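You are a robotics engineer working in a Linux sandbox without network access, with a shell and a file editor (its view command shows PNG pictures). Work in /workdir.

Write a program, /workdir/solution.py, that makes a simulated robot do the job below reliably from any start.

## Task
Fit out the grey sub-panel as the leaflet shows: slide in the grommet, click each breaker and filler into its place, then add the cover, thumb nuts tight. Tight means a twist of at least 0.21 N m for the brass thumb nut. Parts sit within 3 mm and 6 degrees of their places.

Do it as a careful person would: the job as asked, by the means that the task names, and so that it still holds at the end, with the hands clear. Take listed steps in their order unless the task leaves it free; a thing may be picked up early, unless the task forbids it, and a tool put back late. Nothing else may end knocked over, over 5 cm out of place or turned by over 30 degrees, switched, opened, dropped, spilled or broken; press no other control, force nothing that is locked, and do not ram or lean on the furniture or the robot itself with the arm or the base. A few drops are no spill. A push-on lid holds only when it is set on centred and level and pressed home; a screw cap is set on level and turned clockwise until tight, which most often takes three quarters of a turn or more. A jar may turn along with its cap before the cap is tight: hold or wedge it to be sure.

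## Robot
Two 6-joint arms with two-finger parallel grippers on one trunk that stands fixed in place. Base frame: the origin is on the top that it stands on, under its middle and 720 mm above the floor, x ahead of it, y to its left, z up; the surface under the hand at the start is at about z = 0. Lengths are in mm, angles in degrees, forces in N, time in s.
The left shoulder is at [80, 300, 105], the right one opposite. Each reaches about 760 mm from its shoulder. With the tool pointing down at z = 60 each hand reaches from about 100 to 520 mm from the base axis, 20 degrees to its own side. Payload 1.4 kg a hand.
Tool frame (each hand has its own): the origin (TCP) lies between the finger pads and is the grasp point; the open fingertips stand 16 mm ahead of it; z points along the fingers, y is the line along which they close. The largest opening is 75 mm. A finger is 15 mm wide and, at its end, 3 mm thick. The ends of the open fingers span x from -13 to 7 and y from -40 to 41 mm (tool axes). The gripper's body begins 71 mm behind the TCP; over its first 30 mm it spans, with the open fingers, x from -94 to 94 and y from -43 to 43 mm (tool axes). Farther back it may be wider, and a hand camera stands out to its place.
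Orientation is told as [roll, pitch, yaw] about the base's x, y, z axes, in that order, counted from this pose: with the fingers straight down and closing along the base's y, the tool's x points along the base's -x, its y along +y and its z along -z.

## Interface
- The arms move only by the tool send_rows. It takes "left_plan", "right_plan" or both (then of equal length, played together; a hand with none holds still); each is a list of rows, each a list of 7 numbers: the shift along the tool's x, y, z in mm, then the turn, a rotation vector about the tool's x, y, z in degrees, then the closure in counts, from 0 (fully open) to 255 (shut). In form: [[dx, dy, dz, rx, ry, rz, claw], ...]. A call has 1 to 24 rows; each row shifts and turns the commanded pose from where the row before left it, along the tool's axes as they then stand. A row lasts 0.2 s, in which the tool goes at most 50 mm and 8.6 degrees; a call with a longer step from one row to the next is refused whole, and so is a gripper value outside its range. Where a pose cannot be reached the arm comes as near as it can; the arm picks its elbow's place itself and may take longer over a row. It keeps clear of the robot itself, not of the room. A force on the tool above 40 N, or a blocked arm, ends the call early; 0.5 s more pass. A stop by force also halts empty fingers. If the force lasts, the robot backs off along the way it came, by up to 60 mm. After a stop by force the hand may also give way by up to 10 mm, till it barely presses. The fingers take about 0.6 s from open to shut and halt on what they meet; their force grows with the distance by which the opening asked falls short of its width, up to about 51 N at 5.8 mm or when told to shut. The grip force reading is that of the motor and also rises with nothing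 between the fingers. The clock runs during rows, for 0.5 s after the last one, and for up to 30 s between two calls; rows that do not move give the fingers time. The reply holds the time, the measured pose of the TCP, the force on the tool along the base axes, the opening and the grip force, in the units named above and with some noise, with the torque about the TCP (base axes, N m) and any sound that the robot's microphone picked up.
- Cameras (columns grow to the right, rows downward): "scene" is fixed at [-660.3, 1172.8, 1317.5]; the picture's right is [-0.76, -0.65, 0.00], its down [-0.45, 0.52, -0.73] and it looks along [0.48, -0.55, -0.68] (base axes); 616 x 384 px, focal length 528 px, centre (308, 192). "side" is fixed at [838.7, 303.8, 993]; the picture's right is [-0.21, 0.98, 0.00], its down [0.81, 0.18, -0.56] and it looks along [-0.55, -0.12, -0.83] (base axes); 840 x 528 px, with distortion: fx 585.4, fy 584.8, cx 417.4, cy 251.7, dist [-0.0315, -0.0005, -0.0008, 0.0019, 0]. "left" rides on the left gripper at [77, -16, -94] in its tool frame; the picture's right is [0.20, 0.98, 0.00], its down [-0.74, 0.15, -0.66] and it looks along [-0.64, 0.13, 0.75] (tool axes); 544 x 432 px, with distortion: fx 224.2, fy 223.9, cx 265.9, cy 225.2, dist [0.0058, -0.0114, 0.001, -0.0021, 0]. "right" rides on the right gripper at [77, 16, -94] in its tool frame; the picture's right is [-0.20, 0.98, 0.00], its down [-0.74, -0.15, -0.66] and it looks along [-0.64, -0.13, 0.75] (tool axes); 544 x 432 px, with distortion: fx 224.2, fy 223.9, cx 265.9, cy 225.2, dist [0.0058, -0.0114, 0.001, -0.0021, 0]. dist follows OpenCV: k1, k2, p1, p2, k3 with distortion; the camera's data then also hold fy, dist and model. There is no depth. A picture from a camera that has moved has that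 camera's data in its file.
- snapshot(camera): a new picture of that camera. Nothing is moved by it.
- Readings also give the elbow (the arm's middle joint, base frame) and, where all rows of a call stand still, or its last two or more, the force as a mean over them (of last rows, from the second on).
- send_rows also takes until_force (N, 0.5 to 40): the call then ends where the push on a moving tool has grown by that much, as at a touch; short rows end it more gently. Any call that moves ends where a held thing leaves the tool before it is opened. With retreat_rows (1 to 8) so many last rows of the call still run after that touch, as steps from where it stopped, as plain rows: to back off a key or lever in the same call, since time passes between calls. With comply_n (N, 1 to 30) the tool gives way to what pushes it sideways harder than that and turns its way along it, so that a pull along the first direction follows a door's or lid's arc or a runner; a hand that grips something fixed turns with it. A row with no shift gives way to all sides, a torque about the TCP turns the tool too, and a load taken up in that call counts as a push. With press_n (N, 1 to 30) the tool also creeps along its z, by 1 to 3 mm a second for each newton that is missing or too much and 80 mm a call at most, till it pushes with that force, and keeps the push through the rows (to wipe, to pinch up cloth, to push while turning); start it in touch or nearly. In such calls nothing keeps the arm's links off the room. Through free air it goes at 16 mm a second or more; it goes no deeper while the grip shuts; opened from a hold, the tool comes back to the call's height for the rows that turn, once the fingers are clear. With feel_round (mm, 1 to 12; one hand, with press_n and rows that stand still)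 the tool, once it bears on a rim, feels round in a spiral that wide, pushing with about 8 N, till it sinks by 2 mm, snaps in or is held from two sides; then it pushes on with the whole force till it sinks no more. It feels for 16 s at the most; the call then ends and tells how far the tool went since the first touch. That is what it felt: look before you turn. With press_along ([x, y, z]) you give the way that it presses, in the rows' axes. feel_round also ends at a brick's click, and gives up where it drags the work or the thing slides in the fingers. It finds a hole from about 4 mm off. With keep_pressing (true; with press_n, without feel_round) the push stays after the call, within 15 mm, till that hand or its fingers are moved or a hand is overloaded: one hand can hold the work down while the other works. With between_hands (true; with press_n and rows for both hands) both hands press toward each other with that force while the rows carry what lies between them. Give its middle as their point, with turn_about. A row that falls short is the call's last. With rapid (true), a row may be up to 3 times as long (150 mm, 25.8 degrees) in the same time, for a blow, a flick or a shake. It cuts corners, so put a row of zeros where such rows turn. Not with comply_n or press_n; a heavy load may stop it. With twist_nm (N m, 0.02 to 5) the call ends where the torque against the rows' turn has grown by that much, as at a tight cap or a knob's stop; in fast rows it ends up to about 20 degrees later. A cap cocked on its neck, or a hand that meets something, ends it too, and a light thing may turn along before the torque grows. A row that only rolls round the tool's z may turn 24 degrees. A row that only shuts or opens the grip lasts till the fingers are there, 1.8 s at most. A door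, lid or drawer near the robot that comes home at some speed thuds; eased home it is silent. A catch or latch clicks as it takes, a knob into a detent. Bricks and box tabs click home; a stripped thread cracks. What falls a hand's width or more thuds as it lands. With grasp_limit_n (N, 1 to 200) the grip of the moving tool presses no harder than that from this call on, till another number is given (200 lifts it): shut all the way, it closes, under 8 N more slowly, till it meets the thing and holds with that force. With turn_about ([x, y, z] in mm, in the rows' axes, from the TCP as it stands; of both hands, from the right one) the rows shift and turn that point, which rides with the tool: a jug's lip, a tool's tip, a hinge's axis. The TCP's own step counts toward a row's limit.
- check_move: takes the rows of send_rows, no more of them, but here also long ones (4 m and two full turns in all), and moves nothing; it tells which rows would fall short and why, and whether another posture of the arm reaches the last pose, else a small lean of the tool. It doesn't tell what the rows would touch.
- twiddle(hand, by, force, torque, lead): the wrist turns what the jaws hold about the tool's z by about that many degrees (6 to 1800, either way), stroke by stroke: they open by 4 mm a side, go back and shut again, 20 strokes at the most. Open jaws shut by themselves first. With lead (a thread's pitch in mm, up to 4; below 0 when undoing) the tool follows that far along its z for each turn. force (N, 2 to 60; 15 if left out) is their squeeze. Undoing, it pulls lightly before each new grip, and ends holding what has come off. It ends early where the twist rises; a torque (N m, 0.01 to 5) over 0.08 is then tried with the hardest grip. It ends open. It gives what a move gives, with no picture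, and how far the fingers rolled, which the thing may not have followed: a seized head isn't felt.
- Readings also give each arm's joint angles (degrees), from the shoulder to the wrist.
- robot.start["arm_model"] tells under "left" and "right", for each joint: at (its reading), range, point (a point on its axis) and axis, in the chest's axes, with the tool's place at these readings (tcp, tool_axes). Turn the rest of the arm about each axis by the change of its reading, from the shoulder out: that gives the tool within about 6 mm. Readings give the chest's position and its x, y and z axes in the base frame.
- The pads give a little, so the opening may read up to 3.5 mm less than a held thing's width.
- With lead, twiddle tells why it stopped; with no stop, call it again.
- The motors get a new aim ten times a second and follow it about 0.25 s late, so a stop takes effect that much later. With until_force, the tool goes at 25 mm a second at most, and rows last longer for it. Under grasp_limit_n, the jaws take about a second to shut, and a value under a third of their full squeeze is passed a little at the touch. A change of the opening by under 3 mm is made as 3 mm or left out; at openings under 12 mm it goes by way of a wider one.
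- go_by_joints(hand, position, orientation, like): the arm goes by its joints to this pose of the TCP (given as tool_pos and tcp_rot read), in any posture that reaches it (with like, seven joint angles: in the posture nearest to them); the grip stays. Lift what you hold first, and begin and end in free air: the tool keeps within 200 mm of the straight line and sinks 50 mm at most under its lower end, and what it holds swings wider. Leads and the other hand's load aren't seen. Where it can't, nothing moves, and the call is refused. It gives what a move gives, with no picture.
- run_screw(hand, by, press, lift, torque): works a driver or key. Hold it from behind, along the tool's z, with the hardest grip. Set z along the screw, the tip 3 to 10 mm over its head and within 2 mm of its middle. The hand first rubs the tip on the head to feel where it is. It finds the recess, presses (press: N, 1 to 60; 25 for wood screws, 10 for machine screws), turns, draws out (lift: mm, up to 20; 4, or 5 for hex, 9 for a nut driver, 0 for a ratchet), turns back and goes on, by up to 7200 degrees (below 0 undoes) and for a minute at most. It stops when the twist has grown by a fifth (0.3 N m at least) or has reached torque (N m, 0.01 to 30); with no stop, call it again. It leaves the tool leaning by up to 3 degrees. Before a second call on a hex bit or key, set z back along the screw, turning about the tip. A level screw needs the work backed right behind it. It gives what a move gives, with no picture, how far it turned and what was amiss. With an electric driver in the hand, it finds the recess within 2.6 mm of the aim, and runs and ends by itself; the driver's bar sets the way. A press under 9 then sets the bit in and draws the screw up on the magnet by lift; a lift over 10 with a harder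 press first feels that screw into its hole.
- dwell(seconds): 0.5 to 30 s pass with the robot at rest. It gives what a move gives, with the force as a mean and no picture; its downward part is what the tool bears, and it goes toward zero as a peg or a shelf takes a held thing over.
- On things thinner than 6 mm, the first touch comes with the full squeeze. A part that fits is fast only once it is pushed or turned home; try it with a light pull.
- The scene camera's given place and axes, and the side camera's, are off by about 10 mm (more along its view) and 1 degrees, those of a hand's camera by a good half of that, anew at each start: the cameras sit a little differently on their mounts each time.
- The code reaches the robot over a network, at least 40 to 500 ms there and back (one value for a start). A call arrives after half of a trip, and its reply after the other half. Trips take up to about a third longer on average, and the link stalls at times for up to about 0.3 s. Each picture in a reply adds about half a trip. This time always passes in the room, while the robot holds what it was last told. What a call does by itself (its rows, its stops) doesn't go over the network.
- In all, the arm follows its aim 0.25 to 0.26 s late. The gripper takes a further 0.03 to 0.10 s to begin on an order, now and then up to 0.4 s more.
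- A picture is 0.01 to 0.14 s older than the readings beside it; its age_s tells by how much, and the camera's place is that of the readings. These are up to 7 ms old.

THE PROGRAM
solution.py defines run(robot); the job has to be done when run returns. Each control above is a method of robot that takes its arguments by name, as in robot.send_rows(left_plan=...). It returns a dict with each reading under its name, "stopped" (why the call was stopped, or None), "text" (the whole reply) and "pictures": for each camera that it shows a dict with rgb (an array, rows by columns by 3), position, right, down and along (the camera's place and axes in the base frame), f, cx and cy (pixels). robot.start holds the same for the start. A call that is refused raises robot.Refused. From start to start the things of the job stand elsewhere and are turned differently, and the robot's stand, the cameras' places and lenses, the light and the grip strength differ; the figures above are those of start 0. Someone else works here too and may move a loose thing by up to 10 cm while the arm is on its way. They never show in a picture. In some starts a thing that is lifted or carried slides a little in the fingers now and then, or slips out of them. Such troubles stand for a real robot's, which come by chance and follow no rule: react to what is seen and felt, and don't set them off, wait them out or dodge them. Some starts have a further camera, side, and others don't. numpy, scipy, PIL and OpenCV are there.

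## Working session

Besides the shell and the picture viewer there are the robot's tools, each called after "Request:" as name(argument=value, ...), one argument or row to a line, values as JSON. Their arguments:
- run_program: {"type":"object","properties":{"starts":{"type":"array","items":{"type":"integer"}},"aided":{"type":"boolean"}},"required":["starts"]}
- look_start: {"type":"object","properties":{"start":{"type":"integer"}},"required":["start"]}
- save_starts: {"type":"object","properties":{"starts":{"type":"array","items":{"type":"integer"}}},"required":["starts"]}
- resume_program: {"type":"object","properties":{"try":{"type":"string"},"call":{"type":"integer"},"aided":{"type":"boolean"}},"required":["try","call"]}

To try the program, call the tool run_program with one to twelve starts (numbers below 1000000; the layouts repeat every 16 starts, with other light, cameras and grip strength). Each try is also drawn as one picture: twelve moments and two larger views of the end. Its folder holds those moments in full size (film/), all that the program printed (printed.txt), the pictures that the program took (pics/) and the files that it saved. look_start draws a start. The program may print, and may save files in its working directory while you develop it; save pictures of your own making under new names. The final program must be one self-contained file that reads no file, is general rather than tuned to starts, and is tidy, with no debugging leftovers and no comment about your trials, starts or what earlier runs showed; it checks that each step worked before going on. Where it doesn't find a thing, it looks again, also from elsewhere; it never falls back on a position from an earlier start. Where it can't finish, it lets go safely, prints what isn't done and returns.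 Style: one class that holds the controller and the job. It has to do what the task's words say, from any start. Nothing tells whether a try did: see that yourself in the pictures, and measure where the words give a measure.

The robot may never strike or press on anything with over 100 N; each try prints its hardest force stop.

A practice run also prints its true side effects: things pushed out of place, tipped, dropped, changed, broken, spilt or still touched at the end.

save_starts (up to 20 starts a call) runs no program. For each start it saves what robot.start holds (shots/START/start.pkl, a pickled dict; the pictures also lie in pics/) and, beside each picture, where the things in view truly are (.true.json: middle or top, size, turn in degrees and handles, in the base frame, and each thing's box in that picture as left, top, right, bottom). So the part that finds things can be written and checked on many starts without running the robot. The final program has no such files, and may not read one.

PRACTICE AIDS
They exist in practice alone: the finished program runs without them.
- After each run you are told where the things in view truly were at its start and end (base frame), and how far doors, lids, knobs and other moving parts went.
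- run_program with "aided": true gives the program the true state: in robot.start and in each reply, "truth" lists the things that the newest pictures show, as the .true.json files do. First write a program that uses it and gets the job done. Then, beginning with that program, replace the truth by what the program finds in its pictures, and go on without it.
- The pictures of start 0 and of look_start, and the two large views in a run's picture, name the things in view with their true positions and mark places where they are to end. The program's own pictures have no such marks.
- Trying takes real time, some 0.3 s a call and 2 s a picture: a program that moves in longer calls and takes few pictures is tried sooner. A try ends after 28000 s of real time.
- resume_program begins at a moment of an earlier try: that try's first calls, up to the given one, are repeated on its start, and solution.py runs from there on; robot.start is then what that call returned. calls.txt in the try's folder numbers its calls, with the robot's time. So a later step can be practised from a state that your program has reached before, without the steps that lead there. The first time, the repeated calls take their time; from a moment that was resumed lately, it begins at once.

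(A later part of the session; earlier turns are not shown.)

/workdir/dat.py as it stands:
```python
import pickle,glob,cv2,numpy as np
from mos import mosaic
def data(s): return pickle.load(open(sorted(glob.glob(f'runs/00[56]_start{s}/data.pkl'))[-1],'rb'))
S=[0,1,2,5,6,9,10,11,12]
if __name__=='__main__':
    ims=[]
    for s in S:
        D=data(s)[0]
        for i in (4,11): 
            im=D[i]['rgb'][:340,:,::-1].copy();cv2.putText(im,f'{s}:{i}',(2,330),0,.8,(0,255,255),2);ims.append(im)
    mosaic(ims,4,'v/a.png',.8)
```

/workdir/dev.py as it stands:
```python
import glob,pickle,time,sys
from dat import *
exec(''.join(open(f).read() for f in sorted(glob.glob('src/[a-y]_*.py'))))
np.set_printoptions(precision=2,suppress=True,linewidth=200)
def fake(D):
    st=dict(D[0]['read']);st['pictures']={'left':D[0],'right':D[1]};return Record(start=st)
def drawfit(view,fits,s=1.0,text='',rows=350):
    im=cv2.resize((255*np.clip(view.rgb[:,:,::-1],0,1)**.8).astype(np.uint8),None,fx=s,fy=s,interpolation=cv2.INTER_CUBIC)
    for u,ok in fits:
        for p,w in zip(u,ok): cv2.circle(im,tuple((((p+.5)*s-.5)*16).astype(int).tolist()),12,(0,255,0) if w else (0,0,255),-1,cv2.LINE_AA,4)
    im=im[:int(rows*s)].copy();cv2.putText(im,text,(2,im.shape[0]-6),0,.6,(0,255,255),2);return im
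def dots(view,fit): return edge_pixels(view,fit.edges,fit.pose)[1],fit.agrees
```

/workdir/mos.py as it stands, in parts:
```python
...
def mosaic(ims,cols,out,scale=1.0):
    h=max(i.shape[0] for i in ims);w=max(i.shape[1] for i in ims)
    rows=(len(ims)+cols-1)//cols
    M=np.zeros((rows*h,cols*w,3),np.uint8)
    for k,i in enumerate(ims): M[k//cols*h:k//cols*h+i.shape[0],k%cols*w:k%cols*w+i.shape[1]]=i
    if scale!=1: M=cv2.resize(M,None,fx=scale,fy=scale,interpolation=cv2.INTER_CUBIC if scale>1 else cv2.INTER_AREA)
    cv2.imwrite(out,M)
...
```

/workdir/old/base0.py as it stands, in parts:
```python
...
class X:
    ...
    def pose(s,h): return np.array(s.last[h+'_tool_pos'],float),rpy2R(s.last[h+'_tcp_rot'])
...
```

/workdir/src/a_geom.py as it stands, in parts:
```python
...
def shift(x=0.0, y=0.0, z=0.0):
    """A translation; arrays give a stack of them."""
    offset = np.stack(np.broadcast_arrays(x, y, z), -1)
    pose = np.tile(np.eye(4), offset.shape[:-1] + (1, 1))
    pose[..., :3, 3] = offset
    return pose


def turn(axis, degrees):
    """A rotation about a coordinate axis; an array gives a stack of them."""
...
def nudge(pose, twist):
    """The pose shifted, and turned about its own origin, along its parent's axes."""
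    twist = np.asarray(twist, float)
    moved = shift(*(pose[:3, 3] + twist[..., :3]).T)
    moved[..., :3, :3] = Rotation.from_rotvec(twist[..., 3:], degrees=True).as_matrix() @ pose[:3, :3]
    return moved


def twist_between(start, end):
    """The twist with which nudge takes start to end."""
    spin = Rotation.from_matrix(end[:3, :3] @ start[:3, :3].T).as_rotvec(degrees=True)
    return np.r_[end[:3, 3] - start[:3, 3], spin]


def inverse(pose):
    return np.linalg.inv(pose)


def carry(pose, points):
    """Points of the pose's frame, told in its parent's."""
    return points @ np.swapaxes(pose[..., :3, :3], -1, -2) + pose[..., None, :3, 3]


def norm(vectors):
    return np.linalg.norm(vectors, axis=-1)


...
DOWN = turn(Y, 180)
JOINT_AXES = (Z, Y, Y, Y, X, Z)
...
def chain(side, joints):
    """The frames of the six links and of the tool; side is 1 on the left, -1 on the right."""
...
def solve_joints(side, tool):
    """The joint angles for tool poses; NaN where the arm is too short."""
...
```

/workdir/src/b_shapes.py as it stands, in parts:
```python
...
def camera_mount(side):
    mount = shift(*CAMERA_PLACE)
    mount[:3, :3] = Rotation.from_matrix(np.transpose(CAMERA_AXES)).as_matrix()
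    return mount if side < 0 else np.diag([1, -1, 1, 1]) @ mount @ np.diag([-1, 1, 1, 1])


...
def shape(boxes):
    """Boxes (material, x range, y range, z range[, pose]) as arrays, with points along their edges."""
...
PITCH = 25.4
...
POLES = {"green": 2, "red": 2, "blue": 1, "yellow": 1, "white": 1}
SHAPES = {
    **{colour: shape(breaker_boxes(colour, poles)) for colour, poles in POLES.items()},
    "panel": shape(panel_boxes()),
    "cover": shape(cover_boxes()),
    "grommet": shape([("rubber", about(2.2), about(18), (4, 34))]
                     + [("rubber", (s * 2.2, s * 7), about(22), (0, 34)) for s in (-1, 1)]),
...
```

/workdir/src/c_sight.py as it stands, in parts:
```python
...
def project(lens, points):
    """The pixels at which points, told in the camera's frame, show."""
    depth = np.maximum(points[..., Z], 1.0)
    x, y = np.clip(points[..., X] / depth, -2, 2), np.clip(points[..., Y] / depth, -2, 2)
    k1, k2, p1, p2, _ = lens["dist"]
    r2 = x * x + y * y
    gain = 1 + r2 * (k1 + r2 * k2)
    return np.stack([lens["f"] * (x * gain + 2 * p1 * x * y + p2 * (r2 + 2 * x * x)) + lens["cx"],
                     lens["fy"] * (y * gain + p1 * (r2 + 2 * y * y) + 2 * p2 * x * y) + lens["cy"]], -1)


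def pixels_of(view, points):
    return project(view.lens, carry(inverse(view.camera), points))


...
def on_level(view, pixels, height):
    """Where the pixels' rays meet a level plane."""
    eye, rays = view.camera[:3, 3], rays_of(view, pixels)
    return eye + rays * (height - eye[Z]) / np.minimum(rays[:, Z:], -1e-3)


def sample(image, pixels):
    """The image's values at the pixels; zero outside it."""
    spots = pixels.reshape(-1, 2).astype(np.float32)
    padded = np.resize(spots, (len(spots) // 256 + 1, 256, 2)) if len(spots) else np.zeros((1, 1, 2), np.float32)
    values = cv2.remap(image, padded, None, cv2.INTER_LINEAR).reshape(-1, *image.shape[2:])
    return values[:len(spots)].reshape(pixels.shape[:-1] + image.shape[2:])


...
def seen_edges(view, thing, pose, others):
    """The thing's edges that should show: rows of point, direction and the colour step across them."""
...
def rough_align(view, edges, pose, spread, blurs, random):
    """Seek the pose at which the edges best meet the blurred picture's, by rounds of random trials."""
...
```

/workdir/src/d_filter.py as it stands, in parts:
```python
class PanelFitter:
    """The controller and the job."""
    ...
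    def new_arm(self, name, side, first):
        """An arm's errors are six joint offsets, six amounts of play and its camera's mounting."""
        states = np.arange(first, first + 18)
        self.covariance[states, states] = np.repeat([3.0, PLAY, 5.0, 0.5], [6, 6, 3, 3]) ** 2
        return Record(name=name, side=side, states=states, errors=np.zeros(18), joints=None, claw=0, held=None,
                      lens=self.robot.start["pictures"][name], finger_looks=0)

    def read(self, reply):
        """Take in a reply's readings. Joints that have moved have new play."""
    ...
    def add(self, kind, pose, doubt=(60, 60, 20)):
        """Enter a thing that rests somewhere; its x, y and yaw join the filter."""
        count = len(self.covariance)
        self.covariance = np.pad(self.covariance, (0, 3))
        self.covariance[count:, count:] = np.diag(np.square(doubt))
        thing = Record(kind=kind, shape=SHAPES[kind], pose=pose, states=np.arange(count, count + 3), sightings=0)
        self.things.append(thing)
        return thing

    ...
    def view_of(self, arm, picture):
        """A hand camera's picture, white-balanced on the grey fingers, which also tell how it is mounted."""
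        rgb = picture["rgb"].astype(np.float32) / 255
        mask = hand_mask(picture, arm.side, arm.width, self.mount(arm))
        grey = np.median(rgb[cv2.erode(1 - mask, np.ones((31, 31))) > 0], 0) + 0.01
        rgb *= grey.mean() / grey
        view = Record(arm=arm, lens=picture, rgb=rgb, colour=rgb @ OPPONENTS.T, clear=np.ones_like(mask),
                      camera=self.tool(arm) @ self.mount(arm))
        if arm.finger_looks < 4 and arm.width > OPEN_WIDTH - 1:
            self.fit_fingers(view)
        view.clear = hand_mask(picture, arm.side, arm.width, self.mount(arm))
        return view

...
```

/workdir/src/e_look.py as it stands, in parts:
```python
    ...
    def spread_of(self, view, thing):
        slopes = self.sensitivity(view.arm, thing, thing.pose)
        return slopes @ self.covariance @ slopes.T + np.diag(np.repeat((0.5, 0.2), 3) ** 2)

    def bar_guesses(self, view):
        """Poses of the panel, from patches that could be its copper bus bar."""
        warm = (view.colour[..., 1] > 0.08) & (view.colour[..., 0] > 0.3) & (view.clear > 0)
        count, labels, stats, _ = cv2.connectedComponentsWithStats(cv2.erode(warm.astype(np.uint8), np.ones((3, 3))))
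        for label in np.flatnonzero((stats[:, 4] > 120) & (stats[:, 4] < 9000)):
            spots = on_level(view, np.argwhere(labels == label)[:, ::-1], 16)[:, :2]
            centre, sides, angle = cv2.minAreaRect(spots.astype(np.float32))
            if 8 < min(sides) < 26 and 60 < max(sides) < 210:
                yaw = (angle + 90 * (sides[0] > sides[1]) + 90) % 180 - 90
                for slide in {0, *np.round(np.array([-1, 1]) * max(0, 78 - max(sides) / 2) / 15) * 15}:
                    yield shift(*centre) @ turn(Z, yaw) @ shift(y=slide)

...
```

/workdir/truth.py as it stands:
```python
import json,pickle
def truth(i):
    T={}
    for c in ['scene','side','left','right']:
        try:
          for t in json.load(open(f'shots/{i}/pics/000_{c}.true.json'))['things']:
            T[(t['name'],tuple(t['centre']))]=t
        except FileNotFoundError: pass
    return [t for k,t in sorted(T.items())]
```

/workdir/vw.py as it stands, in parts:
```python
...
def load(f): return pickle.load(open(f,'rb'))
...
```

View /workdir/v/a.png

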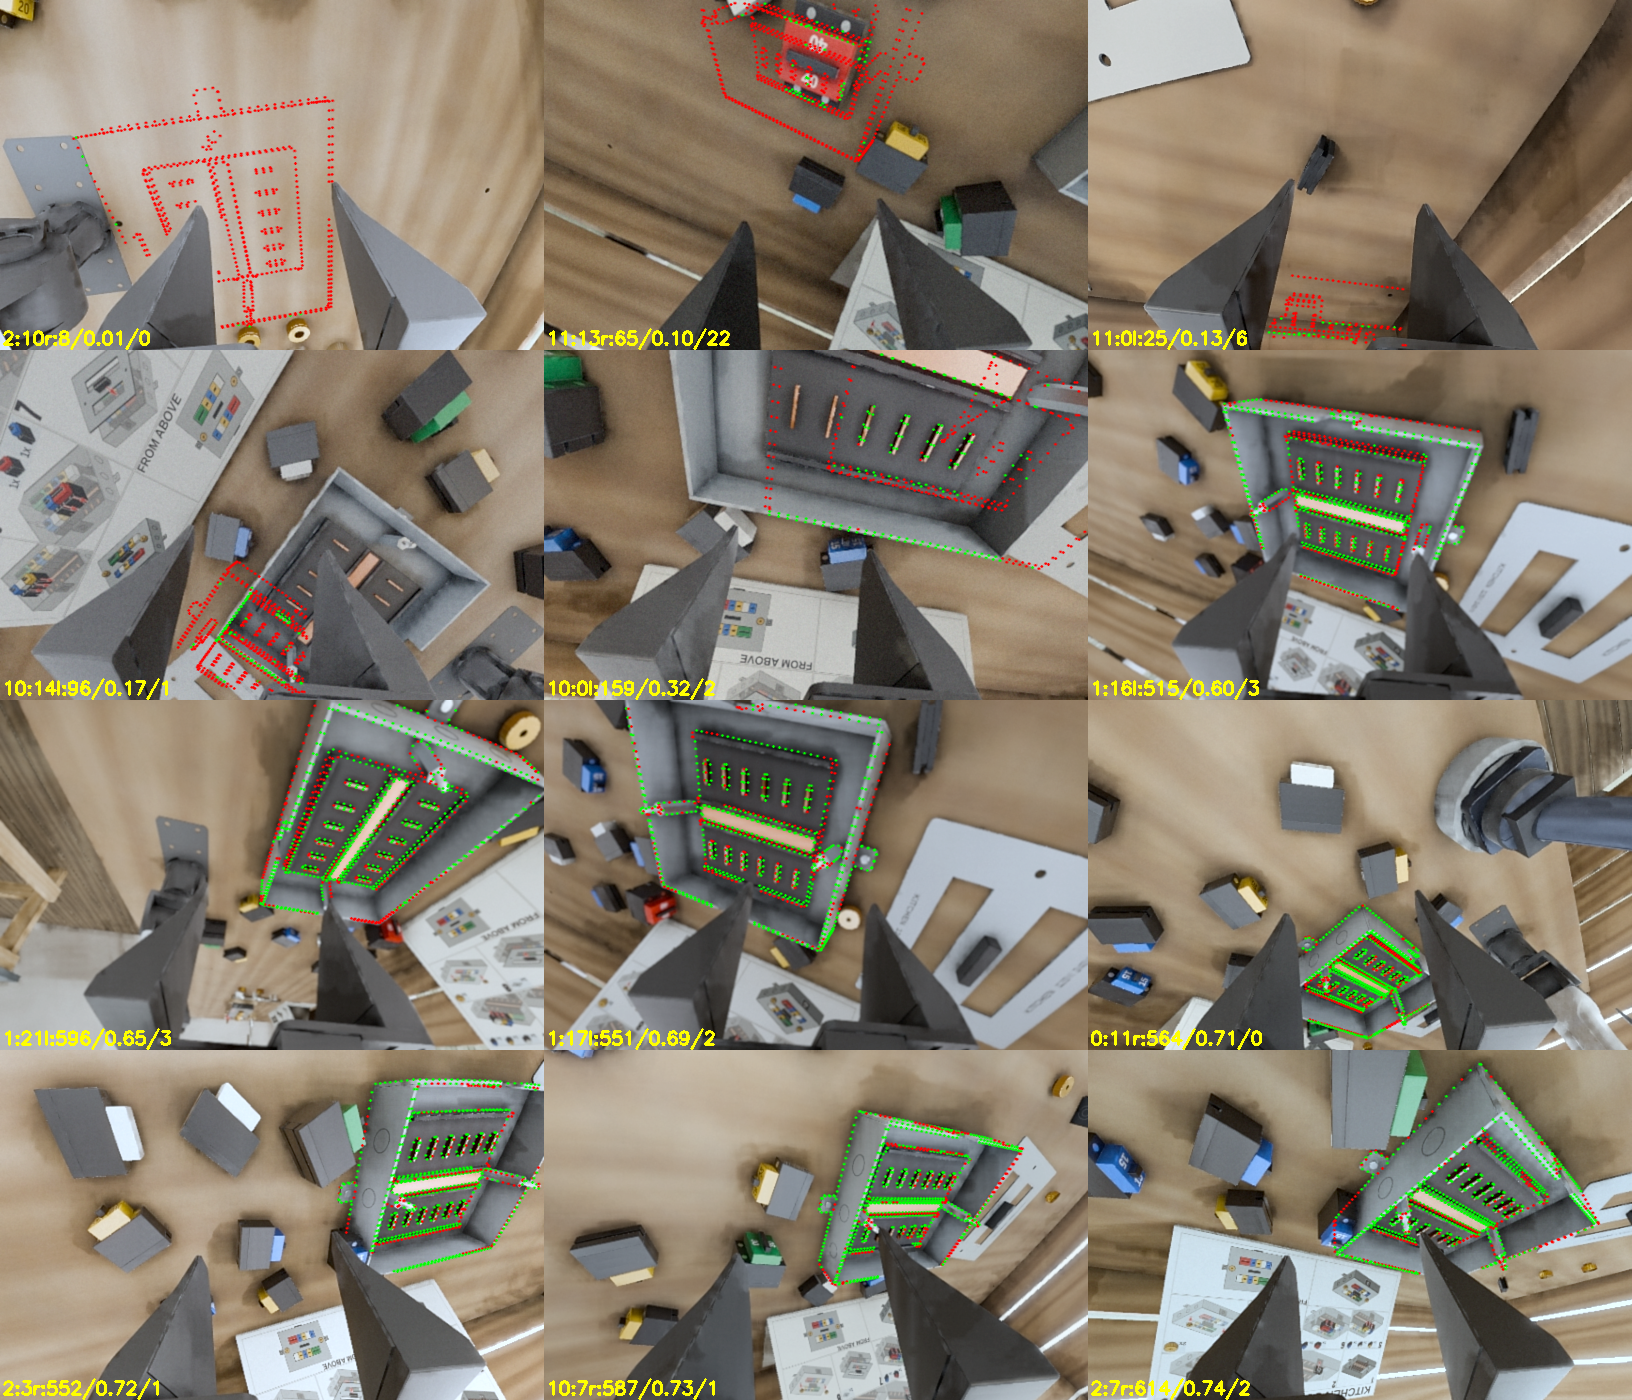

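```bash
cd /workdir; python3 - <<'EOF'
s=open('src/e_look.py').read()
i=s.index('    def bar_guesses')
s=s[:i]+'''    def track(self, view, thing):
        """Measure a known thing anew. True: it is there. False: it should show but doesn't. None: can't tell."""
        middle = carry(thing.pose, thing.shape.middle[None])
        distance = norm(middle[0] - view.camera[:3, 3])
        outline = pixels_of(view, carry(thing.pose, thing.shape.corners))
        showing = sample(view.clear, outline).mean()
        if showing < (0.5 if thing.shape.radius < 100 else 0.2) or distance > 330 + thing.shape.radius:
            return None
        spread = self.spread_of(view, thing)
        doubt = np.sqrt(np.trace(spread[:3, :3])) + np.radians(np.sqrt(np.trace(spread[3:, 3:]))) * thing.shape.radius / 2
        doubt *= view.lens["f"] / distance
        for rough in (False, True) if doubt < 5 else (True, True):
            start = thing.pose
            if rough:
                edges = seen_edges(view, thing, start, [])
                if len(edges) < 20:
                    return None
                start = rough_align(view, edges, start, 4 * spread, (5, 3.5, 2.5, 2), self.random)
            fit = self.fit(view, thing, start, thing.pose, spread)
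            if not fit or len(fit.edges) < 0.45 * thing.shape.radius + 15:
                return None
            if fit.share > 0.5 and fit.surprise < 30:
                self.absorb(view, thing, fit, (0.3, 0.08) if thing is self.panel else (0.8, 1.0))
                thing.sightings += 1
                return True
        return False

    def bar_guesses(self, view):
        """Poses of the panel, from patches that could be its copper bus bar."""
        redness = np.minimum(view.colour[..., 1], view.colour[..., 1] - 2 * view.colour[..., 2])
        warm = (redness > 0.045) & (view.colour[..., 0] > 0.3) & (view.clear > 0)
        _, labels, stats, _ = cv2.connectedComponentsWithStats(cv2.erode(warm.astype(np.uint8), np.ones((3, 3))))
        for label in np.flatnonzero((stats[:, 4] > 120) & (stats[:, 4] < 9000)):
            spots = on_level(view, np.argwhere(labels == label)[:, ::-1], 16)[:, :2]
            centre, sides, angle = cv2.minAreaRect(spots.astype(np.float32))
            if 8 < min(sides) < 26 and 60 < max(sides) < 210:
                yaw = (angle + 90 * (sides[0] > sides[1]) + 90) % 180 - 90
                for slide in {0, *np.round(np.array([-1, 1]) * max(0, 78 - max(sides) / 2) / 15) * 15}:
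                    yield shift(*centre) @ turn(Z, yaw) @ shift(y=slide)

    def seek_panel(self, view):
        """Find the panel without trusting the arm's readings."""
        for guess in self.bar_guesses(view):
            panel = self.panel or self.add("panel", guess)
            ray = (guess[:3, 3] - view.camera[:3, 3]) / norm(guess[:3, 3] - view.camera[:3, 3])
            loose = np.diag(np.square([3.0, 3, 3, 4, 4, 3]))
            loose[:3, :3] += 20**2 * np.outer(ray, ray) + 10**2 * np.outer(guess[:3, Y], guess[:3, Y])
            edges = seen_edges(view, panel, guess, [])
            if len(edges) > 300:
                start = rough_align(view, edges, guess, loose, (7, 5, 3.5, 2.5, 2), self.random)
                fit = self.fit(view, panel, start, panel.pose, self.spread_of(view, panel))
                if fit and fit.share > 0.53 and fit.agrees.sum() > 230 and fit.surprise < 30:
                    self.absorb(view, panel, fit, (0.3, 0.08))
                    self.panel = panel
                    return True
            if not self.panel:
                self.things.remove(panel)
        return False
'''
open('src/e_look.py','w').write(s)
s=open('src/d_filter.py').read()
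s=s.replace('''        grey = np.median(rgb[cv2.erode(1 - mask, np.ones((31, 31))) > 0], 0) + 0.01
        rgb *= grey.mean() / grey
''','''        arm.grey += np.median(rgb[cv2.erode(1 - mask, np.ones((31, 31))) > 0], 0) + 0.01
        rgb *= arm.grey.mean() / arm.grey
''').replace('finger_looks=0)','grey=np.zeros(3), finger_looks=0, panel_looks=0)')
s=s.replace('''        thing = Record(kind=kind,''','''        thing = Record(number=count, kind=kind,''')
open('src/d_filter.py','w').write(s)
EOF
cat >> dev.py <<'EOF'
from truth import truth
KIND={'blue':'blue','yellow':'yellow','red':'red','green':'green','white':'white','black':'grommet','grey':'cover','brass':'nut','leaflet':'leaflet'}
def true_things(s):
    out=[]
    for t in truth(s%16):
        k=KIND.get(t['name'].split()[0])
        if not k: continue
        x,y,z=t['centre'];a=t['yaw']
        if k in POLES and t['tilt']>45: T=shift(x,y,POLES[k]*PITCH/2-.4)@turn(Z,a+(180 if 0 else 0))@turn(Y,90)@turn(Z,90)@shift(z=-SHAPES[k].middle[2])
        elif k=='leaflet': T=shift(x,y)@turn(Z,a+90)@shift(-96.5)
        else: T=shift(x,y)@turn(Z,a+90*(k in('cover','grommet')))
        out.append((k,T))
    return out
def calibrate(s,verbose=False):
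    D=data(s)[0];J=PanelFitter(fake(D));out=[];ab=J.absorb
    def absorb(view,thing,fit,floor):
        if thing and thing.kind=='panel':
            w=twist_between(thing.pose,fit.pose);out.append('%s%.1f/%.1f'%(view.arm.name[0],norm(w[:3]),norm(w[3:])))
        ab(view,thing,fit,floor)
    J.absorb=absorb
    for i,d in enumerate(D):
        J.read(d['read']);arm=J.arms[d['hand']=='left'];v=J.view_of(arm,d)
        ok=arm.panel_looks>=2 and J.track(v,J.panel) or J.seek_panel(v)
        arm.panel_looks+=ok
    J.absorb=ab
    if verbose: print(s,' '.join(out));print('  ',J.panel.pose[:2,3],J.arms[0].errors[:6],J.arms[1].errors[:6],np.sqrt(np.diag(J.covariance))[:6])
    return J,D
EOF
cat > t4.py <<'EOF'
from dev import *
ims=[];R=[]
for s in S:
    J,D=calibrate(s,True)
    T=[J.add(k,P,(2,2,2) if k!='leaflet' else (10,10,2)) for k,P in true_things(s)];T0=[t.pose.copy() for t in T]
    for i,d in enumerate(D):
        J.read(d['read']);arm=J.arms[d['hand']=='left'];v=J.view_of(arm,d);J.track(v,J.panel);fs=[]
        for t in T:
            r=J.track(v,t)
            if r is not None:
                f=J.fit(v,t,t.pose,t.pose,J.spread_of(v,t))
                if f: fs.append(dots(v,f));R.append((t.kind,r,f.share))
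        if i in(5,10,12,20,24): ims.append(drawfit(v,fs,text=f'{s}:{i}'))
        d['camera']=v.camera;d['view']=Record(rgb=v.rgb,clear=v.clear)
    pickle.dump((D,[(t.kind,t.pose,t.sightings) for t in J.things]),open(f'cal{s}.pkl','wb'))
for k in SHAPES: 
    a=np.array([r[1:] for r in R if r[0]==k])
    if len(a): print(k,len(a),a.mean(0),np.percentile(a[:,1],[10,50,90]))
mosaic(ims[:45:4],3,'v/a.png')
EOF
export OMP_NUM_THREADS=1 OPENBLAS_NUM_THREADS=1; time python3 t4.py
```

```text
0 r8.7/1.3 r3.9/1.0 r1.5/0.1 r1.5/0.4 r2.8/0.2 r2.6/0.4 r3.2/0.4 l6.1/2.4 l1.9/0.4 l2.0/0.8 l1.3/0.4 l2.7/0.3
   [302.36 137.11] [-0.91  0.77 -0.53  0.82 -0.76  2.34] [-0.76 -0.35 -0.26 -1.7   0.39 -1.02] [0.19 0.33 0.44 0.26 0.15 0.29]
1 r6.3/1.4 r3.3/0.1 r2.4/0.4 r2.4/0.2 r1.7/0.2 r2.2/0.4 r4.8/0.7 r4.8/0.9 l7.8/4.9 l5.4/1.0 l4.4/0.7 l0.7/0.1 l4.5/0.4 l0.2/0.1 l9.6/0.9
   [ 298.77 -163.95] [-1.91 -0.38  0.13  0.15  0.52 -2.1 ] [-2.23  0.51 -0.66 -2.46  3.26 -1.36] [0.27 0.22 0.22 0.16 0.14 0.24]
2 l11.9/1.4 r18.4/3.3 r3.3/0.3 r7.3/0.4 r0.7/0.1 r0.3/0.0 r1.5/0.1 l3.1/0.3 l1.9/0.3 l1.7/0.2 l3.8/0.9 l0.6/0.1 l1.3/0.2
   [300.18 345.39] [ 0.71  0.69 -0.59 -2.56  0.62 -0.92] [ 1.65 -0.15 -0.51 -0.37 -1.17  0.51] [0.19 0.82 1.3  0.6  0.23 0.48]
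5 r2.5/0.7 r4.4/0.3 r0.4/0.2 r0.4/0.3 r2.1/0.3 r3.1/0.4 r2.4/0.5 r5.0/0.9 r1.2/0.3 r1.9/0.4 l12.5/1.8 l3.7/0.4 l5.2/0.4 l0.9/0.3 l1.8/0.3 l5.5/0.5
   [ 296.82 -259.18] [-0.1   0.23 -0.51  0.28 -0.07 -1.6 ] [ 0.02  0.4  -0.11  0.96  1.07  0.48] [0.26 0.18 0.2  0.13 0.11 0.21]
6 r2.0/2.4 r2.4/0.2 r3.2/0.3 r3.9/0.2 r4.9/0.5 r1.0/0.2 r7.9/0.8 l16.0/1.5 l6.0/0.5 l2.6/0.7 l1.6/0.3 l4.2/0.5 l4.5/0.5 l1.7/0.2
   [299.63  45.18] [ 1.4   0.67 -0.93 -1.77 -0.75  0.23] [ 1.66  0.17 -0.13  1.01 -0.21  0.81] [0.17 0.31 0.35 0.2  0.14 0.28]
9 r6.3/2.6 r8.7/3.1 r3.6/0.6 r1.3/0.4 r2.8/0.4 r4.6/1.0 r2.4/0.4 l20.6/4.6 l0.1/0.0 l0.1/0.0 l0.1/0.0 l1.0/0.1 l0.7/0.1
   [ 284.09 -266.58] [-1.16  0.08  0.15  2.97 -0.12  3.21] [-0.94  0.58 -0.5   0.3  -0.7  -1.69] [0.51 0.19 0.19 0.14 0.14 0.27]
10 l34.0/1.6 r16.6/2.5 r0.6/0.1 r3.7/0.4 r0.2/0.0 r0.3/0.1 r0.2/0.1 l3.4/0.1 l2.6/0.4 l0.8/0.1 l1.5/0.3 l1.1/0.1 l1.4/0.3 l2.9/0.7
   [300.78 334.26] [-1.6  -0.92  1.62  1.55  0.85 -0.36] [-0.9  -0.01 -0.27 -0.75 -1.   -0.36] [0.25 0.76 1.13 0.61 0.24 0.55]
11 r29.3/0.6 r4.2/1.2 r2.1/0.3 r2.3/0.3 r2.1/0.1 r2.3/0.4 r2.3/0.6 r3.9/0.6 l20.8/3.3 l0.2/0.0 l2.3/0.3 l3.9/0.4 l2.3/0.3 l2.6/0.4
   [ 292.74 -260.74] [-0.    0.12 -0.22  0.9   0.23  1.89] [-0.62  0.74  0.06  1.02  2.17  2.  ] [0.25 0.21 0.2  0.15 0.14 0.24]
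12 r20.3/2.2 r1.6/0.4 r2.3/0.6 r5.1/0.4 l12.1/2.1 l1.0/0.2 l6.8/1.2 l0.3/0.3 l1.3/0.2
   [ 293.68 -171.59] [-1.86 -0.65  1.19  1.13 -0.52  1.33] [-1.15  2.36 -2.7  -0.21 -0.8  -2.51] [0.42 0.49 0.59 0.22 0.18 0.39]
green 56 [0.7  0.57] [0.38 0.56 0.82]
red 36 [0.56 0.43] [0.   0.57 0.79]
blue 146 [0.63 0.53] [0.   0.66 0.84]
yellow 140 [0.81 0.6 ] [0.   0.69 0.88]
white 86 [0.05 0.18] [0.   0.17 0.31]
cover 130 [0.69 0.63] [0.03 0.77 0.93]
grommet 44 [0.66 0.51] [0.   0.65 0.87]
nut 50 [0.68 0.5 ] [0.06 0.6  0.75]
leaflet 6 [1.   0.84] [0.78 0.81 0.93]
real	1m22.915s
user	1m11.821s
sys	0m3.985s
```

View /workdir/v/a.png

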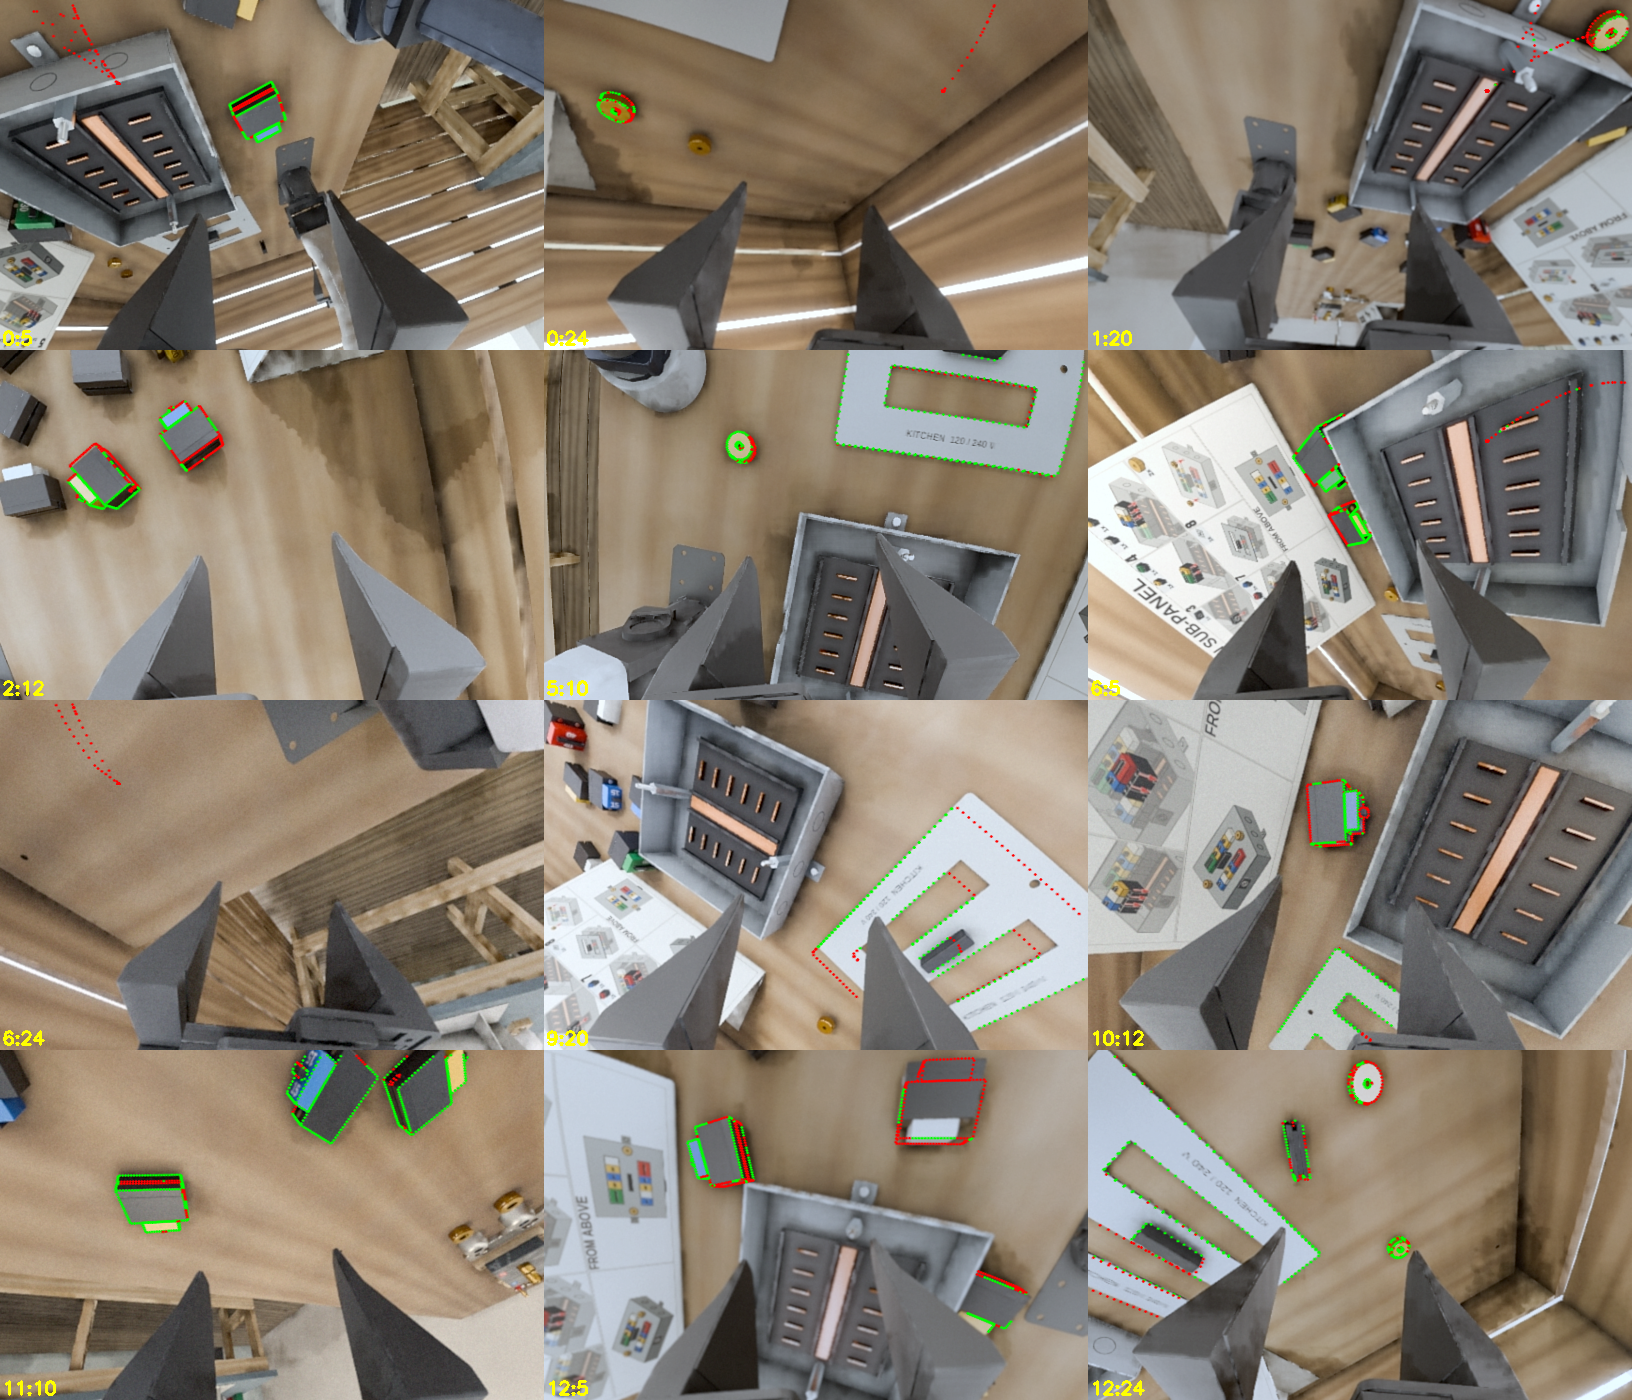

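```bash
cd /workdir; python3 - <<'EOF'
s=open('src/c_sight.py').read()
s=s.replace('''    x, y = np.clip(points[..., X] / depth, -2, 2), np.clip(points[..., Y] / depth, -2, 2)
    k1, k2, p1, p2, _ = lens["dist"]
    r2 = x * x + y * y
    gain = 1 + r2 * (k1 + r2 * k2)
''','''    x, y = np.clip(points[..., X] / depth, -4, 4), np.clip(points[..., Y] / depth, -4, 4)
    k1, k2, p1, p2, _ = lens["dist"]
    r2 = np.minimum(x * x + y * y, 3)
    gain = 1 + r2 * (k1 + r2 * k2)
''')
open('src/c_sight.py','w').write(s)
s=open('dev.py').read().replace("(180 if 0 else 0)","180*(k=='white')");open('dev.py','w').write(s)
EOF
cat > t5.py <<'EOF'
from dev import *
out={}
for s in S:
    J,D=calibrate(s);M=[]
    for i,d in enumerate(D):
        J.read(d['read']);arm=J.arms[d['hand']=='left'];v=J.view_of(arm,d);ab=J.absorb
        def absorb(view,thing,fit,floor):
            f=J.fit(view,thing,fit.pose,fit.pose,np.diag([30,30,30,10,10,10.])**2,3)
            if f.agrees.sum()>250:
                A=np.kron(np.eye(2),view.camera[:3,:3])
                M.append(dict(i=i,side=arm.side,q=arm.joints.copy(),way=d['way'],rel=inverse(view.camera)@f.pose,info=A.T@f.information@A,F=d['read'][arm.name+'_contact_force'],M=d['read'][arm.name+'_moment']))
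            ab(view,thing,fit,floor)
        J.absorb=absorb;J.track(v,J.panel);J.absorb=ab
    out[s]=(M,J.panel.pose,[a.errors.copy() for a in J.arms])
pickle.dump(out,open('meas.pkl','wb'))
EOF
cat > t6.py <<'EOF'
from dev import *
from scipy.optimize import least_squares
out=pickle.load(open('meas.pkl','rb'))
def gravity(side,q):
    F=chain(side,q);P=F[:,:3,3]
    ms=[(1.5,(P[1]+P[2])/2,1),(1.0,(P[2]+P[3])/2,2),(.45,(P[3]+P[4])/2,3),(.4,P[4],4),(.8,carry(F[6],np.array([[-35,0,-95.]]))[0],5)]
    return np.array([sum(np.cross((c-P[j])/1000,[0,0,-9.81*m])@F[j,:3,JOINT_AXES[j]] for m,c,k in ms if k>=j) for j in range(6)])
for s,(M,P,E) in out.items():
  for m in M: m['g']=gravity(m['side'],m['q']);m['dir']=np.sign(m['way'][-1]-m['way'][-2])*(np.abs(m['way'][-1]-m['way'][-2])>.7) if m['way'] else np.zeros(6)
def fit(s,terms,show=False):
    M,P,E=out[s];n=6*(2+len(terms))
    def parts(x):
        Pn=nudge(P,(x[0],x[1],0,0,0,x[2]))
        for m in M:
            k=int(m['side']>0);e=x[3+k*n:3+(k+1)*n];q=m['q']+e[:6]
            for j,(f,sg) in enumerate(terms): q=q+e[12+6*j:18+6*j]*f(m)
            yield m,chain(m['side'],q)[6]@nudge(camera_mount(m['side']),E[k][12:]+e[6:12]),Pn,e
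    def res(x):
        r=[]
        for m,C,Pn,e in parts(x): r.append(twist_between(inverse(C)@Pn,m['rel'])/[.5,.5,.5,.12,.12,.12])
        sg=np.concatenate([[3]*6,[.6]*3,[.25]*3]+[np.ones(6)*t[1] for t in terms])
        return np.r_[np.ravel(r),x[3:]/np.tile(sg,2)]
    r=least_squares(res,np.zeros(3+2*n),method='lm');H=r.jac.T@r.jac
    sg=np.concatenate([[3]*6,[.6]*3,[.25]*3]+[np.ones(6)*t[1] for t in terms])
    ev=2*r.cost+np.linalg.slogdet(H)[1]+4*np.log(sg).sum()
    e=r.fun[:6*len(M)].reshape(-1,6)*[.5,.5,.5,.12,.12,.12]
    return ev,norm(e[:,:3]).mean(),norm(e[:,3:]).mean(),r.x[3:].reshape(2,-1)
if __name__=='__main__':
  T=dict(dir=(lambda m:m['dir'],.2),grav=(lambda m:m['g'],[.01,.1,.1,.5,.5,.5]),sgn=(lambda m:np.tanh(m['g']/.05),.2),lin=(lambda m:m['q']/57,.5))
  for names in [(),('dir',),('grav',),('sgn',),('lin',),('dir','grav'),('dir','lin'),('dir','grav','lin')]:
    R=[fit(s,[T[k] for k in names]) for s in S];x=np.vstack([r[3] for r in R])
    print(names,np.round([r[0] for r in R]),np.mean([r[:3] for r in R],0));print('    mean',x.mean(0)[6:],'\n    sd',x.std(0)[6:])
EOF
export OMP_NUM_THREADS=1 OPENBLAS_NUM_THREADS=1; time python3 t5.py; time python3 t6.py
```

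```text
() [346. 484. 299. 542. 598. 430. 213. 406. 479.] [422.04   1.3    0.33]
    mean [ 0.77  0.01 -0.85  0.   -0.12 -0.02] 
    sd [0.84 0.69 0.68 0.17 0.19 0.21]
('dir',) [300. 436. 276. 502. 503. 375. 231. 389. 440.] [383.65   1.08   0.28]
    mean [ 0.58 -0.01 -0.54 -0.   -0.12 -0.01 -0.03 -0.01 -0.01 -0.05 -0.02 -0.04] 
    sd [0.74 0.66 0.57 0.17 0.2  0.21 0.06 0.1  0.09 0.06 0.11 0.07]
('grav',) [313. 396. 257. 379. 404. 360. 171. 367. 387.] [337.32   0.96   0.28]
    mean [ 0.57 -0.   -0.46 -0.02 -0.06 -0.02  0.    0.06  0.02  0.47  0.14  0.03] 
    sd [0.75 0.64 0.55 0.18 0.13 0.21 0.   0.07 0.07 0.5  0.59 0.11]
('sgn',) [306. 457. 269. 490. 545. 417. 188. 393. 446.] [390.14   1.12   0.31]
    mean [ 0.72  0.06 -0.56  0.02 -0.09 -0.04  0.    0.   -0.    0.1   0.02  0.05] 
    sd [0.84 0.61 0.7  0.17 0.16 0.19 0.   0.01 0.01 0.09 0.14 0.13]
('lin',) [304. 412. 251. 417. 384. 371. 179. 374. 397.] [343.1    0.95   0.26]
    mean [ 0.49  0.02 -0.49 -0.01 -0.07 -0.03 -0.06  0.13 -0.37 -0.62 -0.03  0.01] 
    sd [0.7  0.65 0.54 0.16 0.15 0.22 0.3  0.43 0.5  0.48 0.41 0.21]
('dir', 'grav') [299. 400. 256. 407. 404. 350. 198. 382. 374.] [341.19   0.86   0.25]
    mean [ 0.47  0.03 -0.39 -0.01 -0.07 -0.03 -0.02 -0.02  0.01 -0.02 -0.02 -0.02  0.    0.06  0.01  0.46  0.09  0.04] 
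    sd [0.66 0.61 0.51 0.17 0.15 0.21 0.06 0.06 0.06 0.04 0.11 0.07 0.   0.06 0.06 0.35 0.48 0.11]
('dir', 'lin') [285. 400. 262. 430. 382. 363. 203. 389. 350.] [340.26   0.8    0.23]
    mean [ 0.38 -0.   -0.42  0.   -0.09 -0.02 -0.02 -0.    0.04 -0.04 -0.02 -0.02 -0.09  0.12 -0.42 -0.35 -0.02  0.04] 
    sd [0.59 0.6  0.5  0.17 0.16 0.21 0.06 0.09 0.11 0.06 0.12 0.08 0.26 0.33 0.51 0.52 0.33 0.18]
('dir', 'grav', 'lin') [286. 388. 258. 401. 374. 362. 202. 375. 340.] [331.71   0.73   0.23]
    mean [ 0.36  0.02 -0.4  -0.01 -0.08 -0.02 -0.01 -0.    0.04 -0.03 -0.02 -0.02  0.    0.03  0.01  0.42  0.01  0.02 -0.08  0.09 -0.3   0.02 -0.01  0.03] 
    sd [0.56 0.53 0.5  0.19 0.15 0.18 0.06 0.08 0.09 0.05 0.13 0.08 0.   0.03 0.04 0.3  0.24 0.07 0.27 0.2  0.45 0.46 0.25 0.2 ]
real	0m27.717s
user	0m24.726s
sys	0m1.611s

real	0m57.125s
user	0m55.793s
sys	0m0.060s
```

```bash
cd /workdir; cat > t7.py <<'EOF'
from dev import *
def readpose(r,h):
    a,b,c=r[h+'_tcp_rot'];return shift(*r[h+'_tool_pos'])@turn(Z,c)@turn(Y,b)@turn(X,a)@DOWN
def campose(d):
    C=shift(*d['position']);C[:3,:3]=Rotation.from_matrix(np.transpose([d['right'],d['down'],d['along']])).as_matrix();return C
for s in S:
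    D=data(s)[0]
    for h,side in(('right',-1),('left',1)):
        W=np.array([twist_between(readpose(d['read'],h),campose(d)@inverse(camera_mount(side))) for d in D if d['hand']==h])
        Q=np.array([solve_joints(side,campose(d)@inverse(camera_mount(side)))-solve_joints(side,readpose(d['read'],h)) for d in D if d['hand']==h])
        if s<6: print(s,h,W.mean(0),W.std(0),Q.std(0))
print(D[3]['position'],D[3]['right'],D[3]['age_s'],D[3].keys())
EOF
python3 t7.py
cat > t8.py <<'EOF'
from t6 import *
from scipy.optimize import minimize
# linear gaussian model: evidence over hyper-parameters
L=[]
for s,(M,P,E) in out.items():
    rows=[]
    for m in M:
        k=int(m['side']>0)
        def rel(dq=np.zeros(6),dm=np.zeros(6),dp=np.zeros(6)): return inverse(chain(m['side'],m['q']+E[k][:6]+dq)[6]@nudge(camera_mount(m['side']),E[k][12:]+dm))@nudge(P,dp)
        r0=rel();I=np.eye(6)*.01
        Jq,Jm,Jp=[np.array([twist_between(r0,rel(**{n:e}))/.01 for e in I]).T for n in('dq','dm','dp')]
        rows.append((k,twist_between(r0,m['rel']),Jq,Jm,Jp[:,[0,1,5]],m,E[k]))
    L.append(rows)
names=['play']*6+['grav']*4+['dir']*6+['lin']*6+['mt','mr','nt','nr','ninfo','bt','br']
def nll(h,ret=False):
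    v=np.exp(h);tot=0;res=[]
    for rows in L:
        A=[];y=[];N=[]
        for k,r,Jq,Jm,Jp,m,E in rows:
            B=np.c_[Jq*3,Jq[:,1:5]*m['g'][1:5]*v[6:10],Jq*m['dir']*v[10:16],Jq*(m['q']/57)*v[16:22],Jm*np.repeat(v[22:24],3)]
            a=np.zeros((6,3+2*B.shape[1]));a[:,:3]=Jp*30;a[:,3+k*B.shape[1]:3+(k+1)*B.shape[1]]=B;A.append(a);y.append(r+Jq@E[:6])
            N.append(Jq*v[:6]**2@Jq.T+np.diag(np.repeat(v[24:26],3)**2)+v[26]**2*np.linalg.inv(m['info']))
        A=np.vstack(A);y=np.concatenate(y);K=A@A.T
        for i,n in enumerate(N): K[6*i:6*i+6,6*i:6*i+6]+=n
        c=np.linalg.cholesky(K);z=np.linalg.solve(c,y);tot+=z@z/2+np.log(np.diag(c)).sum()
    return tot+.02*((h-h0)**2).sum()
h0=np.log([.15]*6+[.1,.1,.5,.5]+[.08]*6+[.3]*6+[.6,.25,.3,.08,1])
r=minimize(nll,h0,method='L-BFGS-B',options=dict(maxiter=40));v=np.exp(r.x);np.set_printoptions(precision=3)
print(nll(h0),r.fun);print('play',v[:6],'\ngrav',v[6:10],'\ndir',v[10:16],'\nlin',v[16:22],'\nmount',v[22:24],'noise',v[24:])
EOF
export OMP_NUM_THREADS=1 OPENBLAS_NUM_THREADS=1; time python3 t8.py
```

```text
0 right [0.04 0.05 0.1  0.03 0.08 0.01] [0.23 0.3  0.24 0.05 0.07 0.09] [0.06 0.07 0.11 0.08 0.06 0.07]
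0 left [-0.41 -1.03 -0.55  0.01  0.08 -0.02] [0.17 0.22 0.29 0.08 0.04 0.05] [0.09 0.12 0.16 0.09 0.04 0.08]
1 right [-0.1  -0.26  0.22  0.02 -0.02 -0.06] [0.2  0.25 0.28 0.05 0.04 0.05] [0.04 0.05 0.09 0.07 0.05 0.05]
1 left [-0.88  0.23 -0.34  0.01  0.02 -0.03] [0.44 0.38 0.14 0.03 0.04 0.07] [0.1  0.05 0.11 0.09 0.04 0.07]
2 right [-0.14  0.39  0.3   0.02  0.04 -0.01] [0.19 0.28 0.19 0.03 0.06 0.08] [0.06 0.1  0.15 0.1  0.03 0.07]
2 left [ 0.96  0.41 -0.59  0.02  0.05 -0.01] [0.44 0.29 0.31 0.05 0.04 0.07] [0.15 0.1  0.18 0.15 0.08 0.16]
5 right [-0.22 -0.06  0.11  0.04  0.04  0.02] [0.33 0.29 0.15 0.04 0.04 0.06] [0.07 0.09 0.12 0.06 0.05 0.08]
5 left [ 1.6  -0.12 -3.6   0.03  0.08  0.01] [0.94 1.98 0.67 0.06 0.06 0.06] [0.27 0.24 0.45 0.21 0.09 0.26]
[ 286.1 -296.8  258.6] [-0.96 -0.14 -0.26] 0.021 dict_keys(['position', 'right', 'down', 'along', 'f', 'cx', 'cy', 'fy', 'dist', 'model', 'age_s', 'rgb', 'hand', 'tag', 'read', 'truth', 'way'])
269.11300383555647 136.23935180121617
play [0.071 0.063 0.087 0.069 0.203 0.052] 
grav [0.013 0.036 0.618 0.716] 
dir [0.048 0.019 0.012 0.029 0.034 0.035] 
lin [0.059 0.317 0.507 0.817 0.056 0.105] 
mount [1.399 0.025] noise [0.029 0.013 0.878]
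real	0m8.467s
user	0m8.365s
sys	0m0.092s
```

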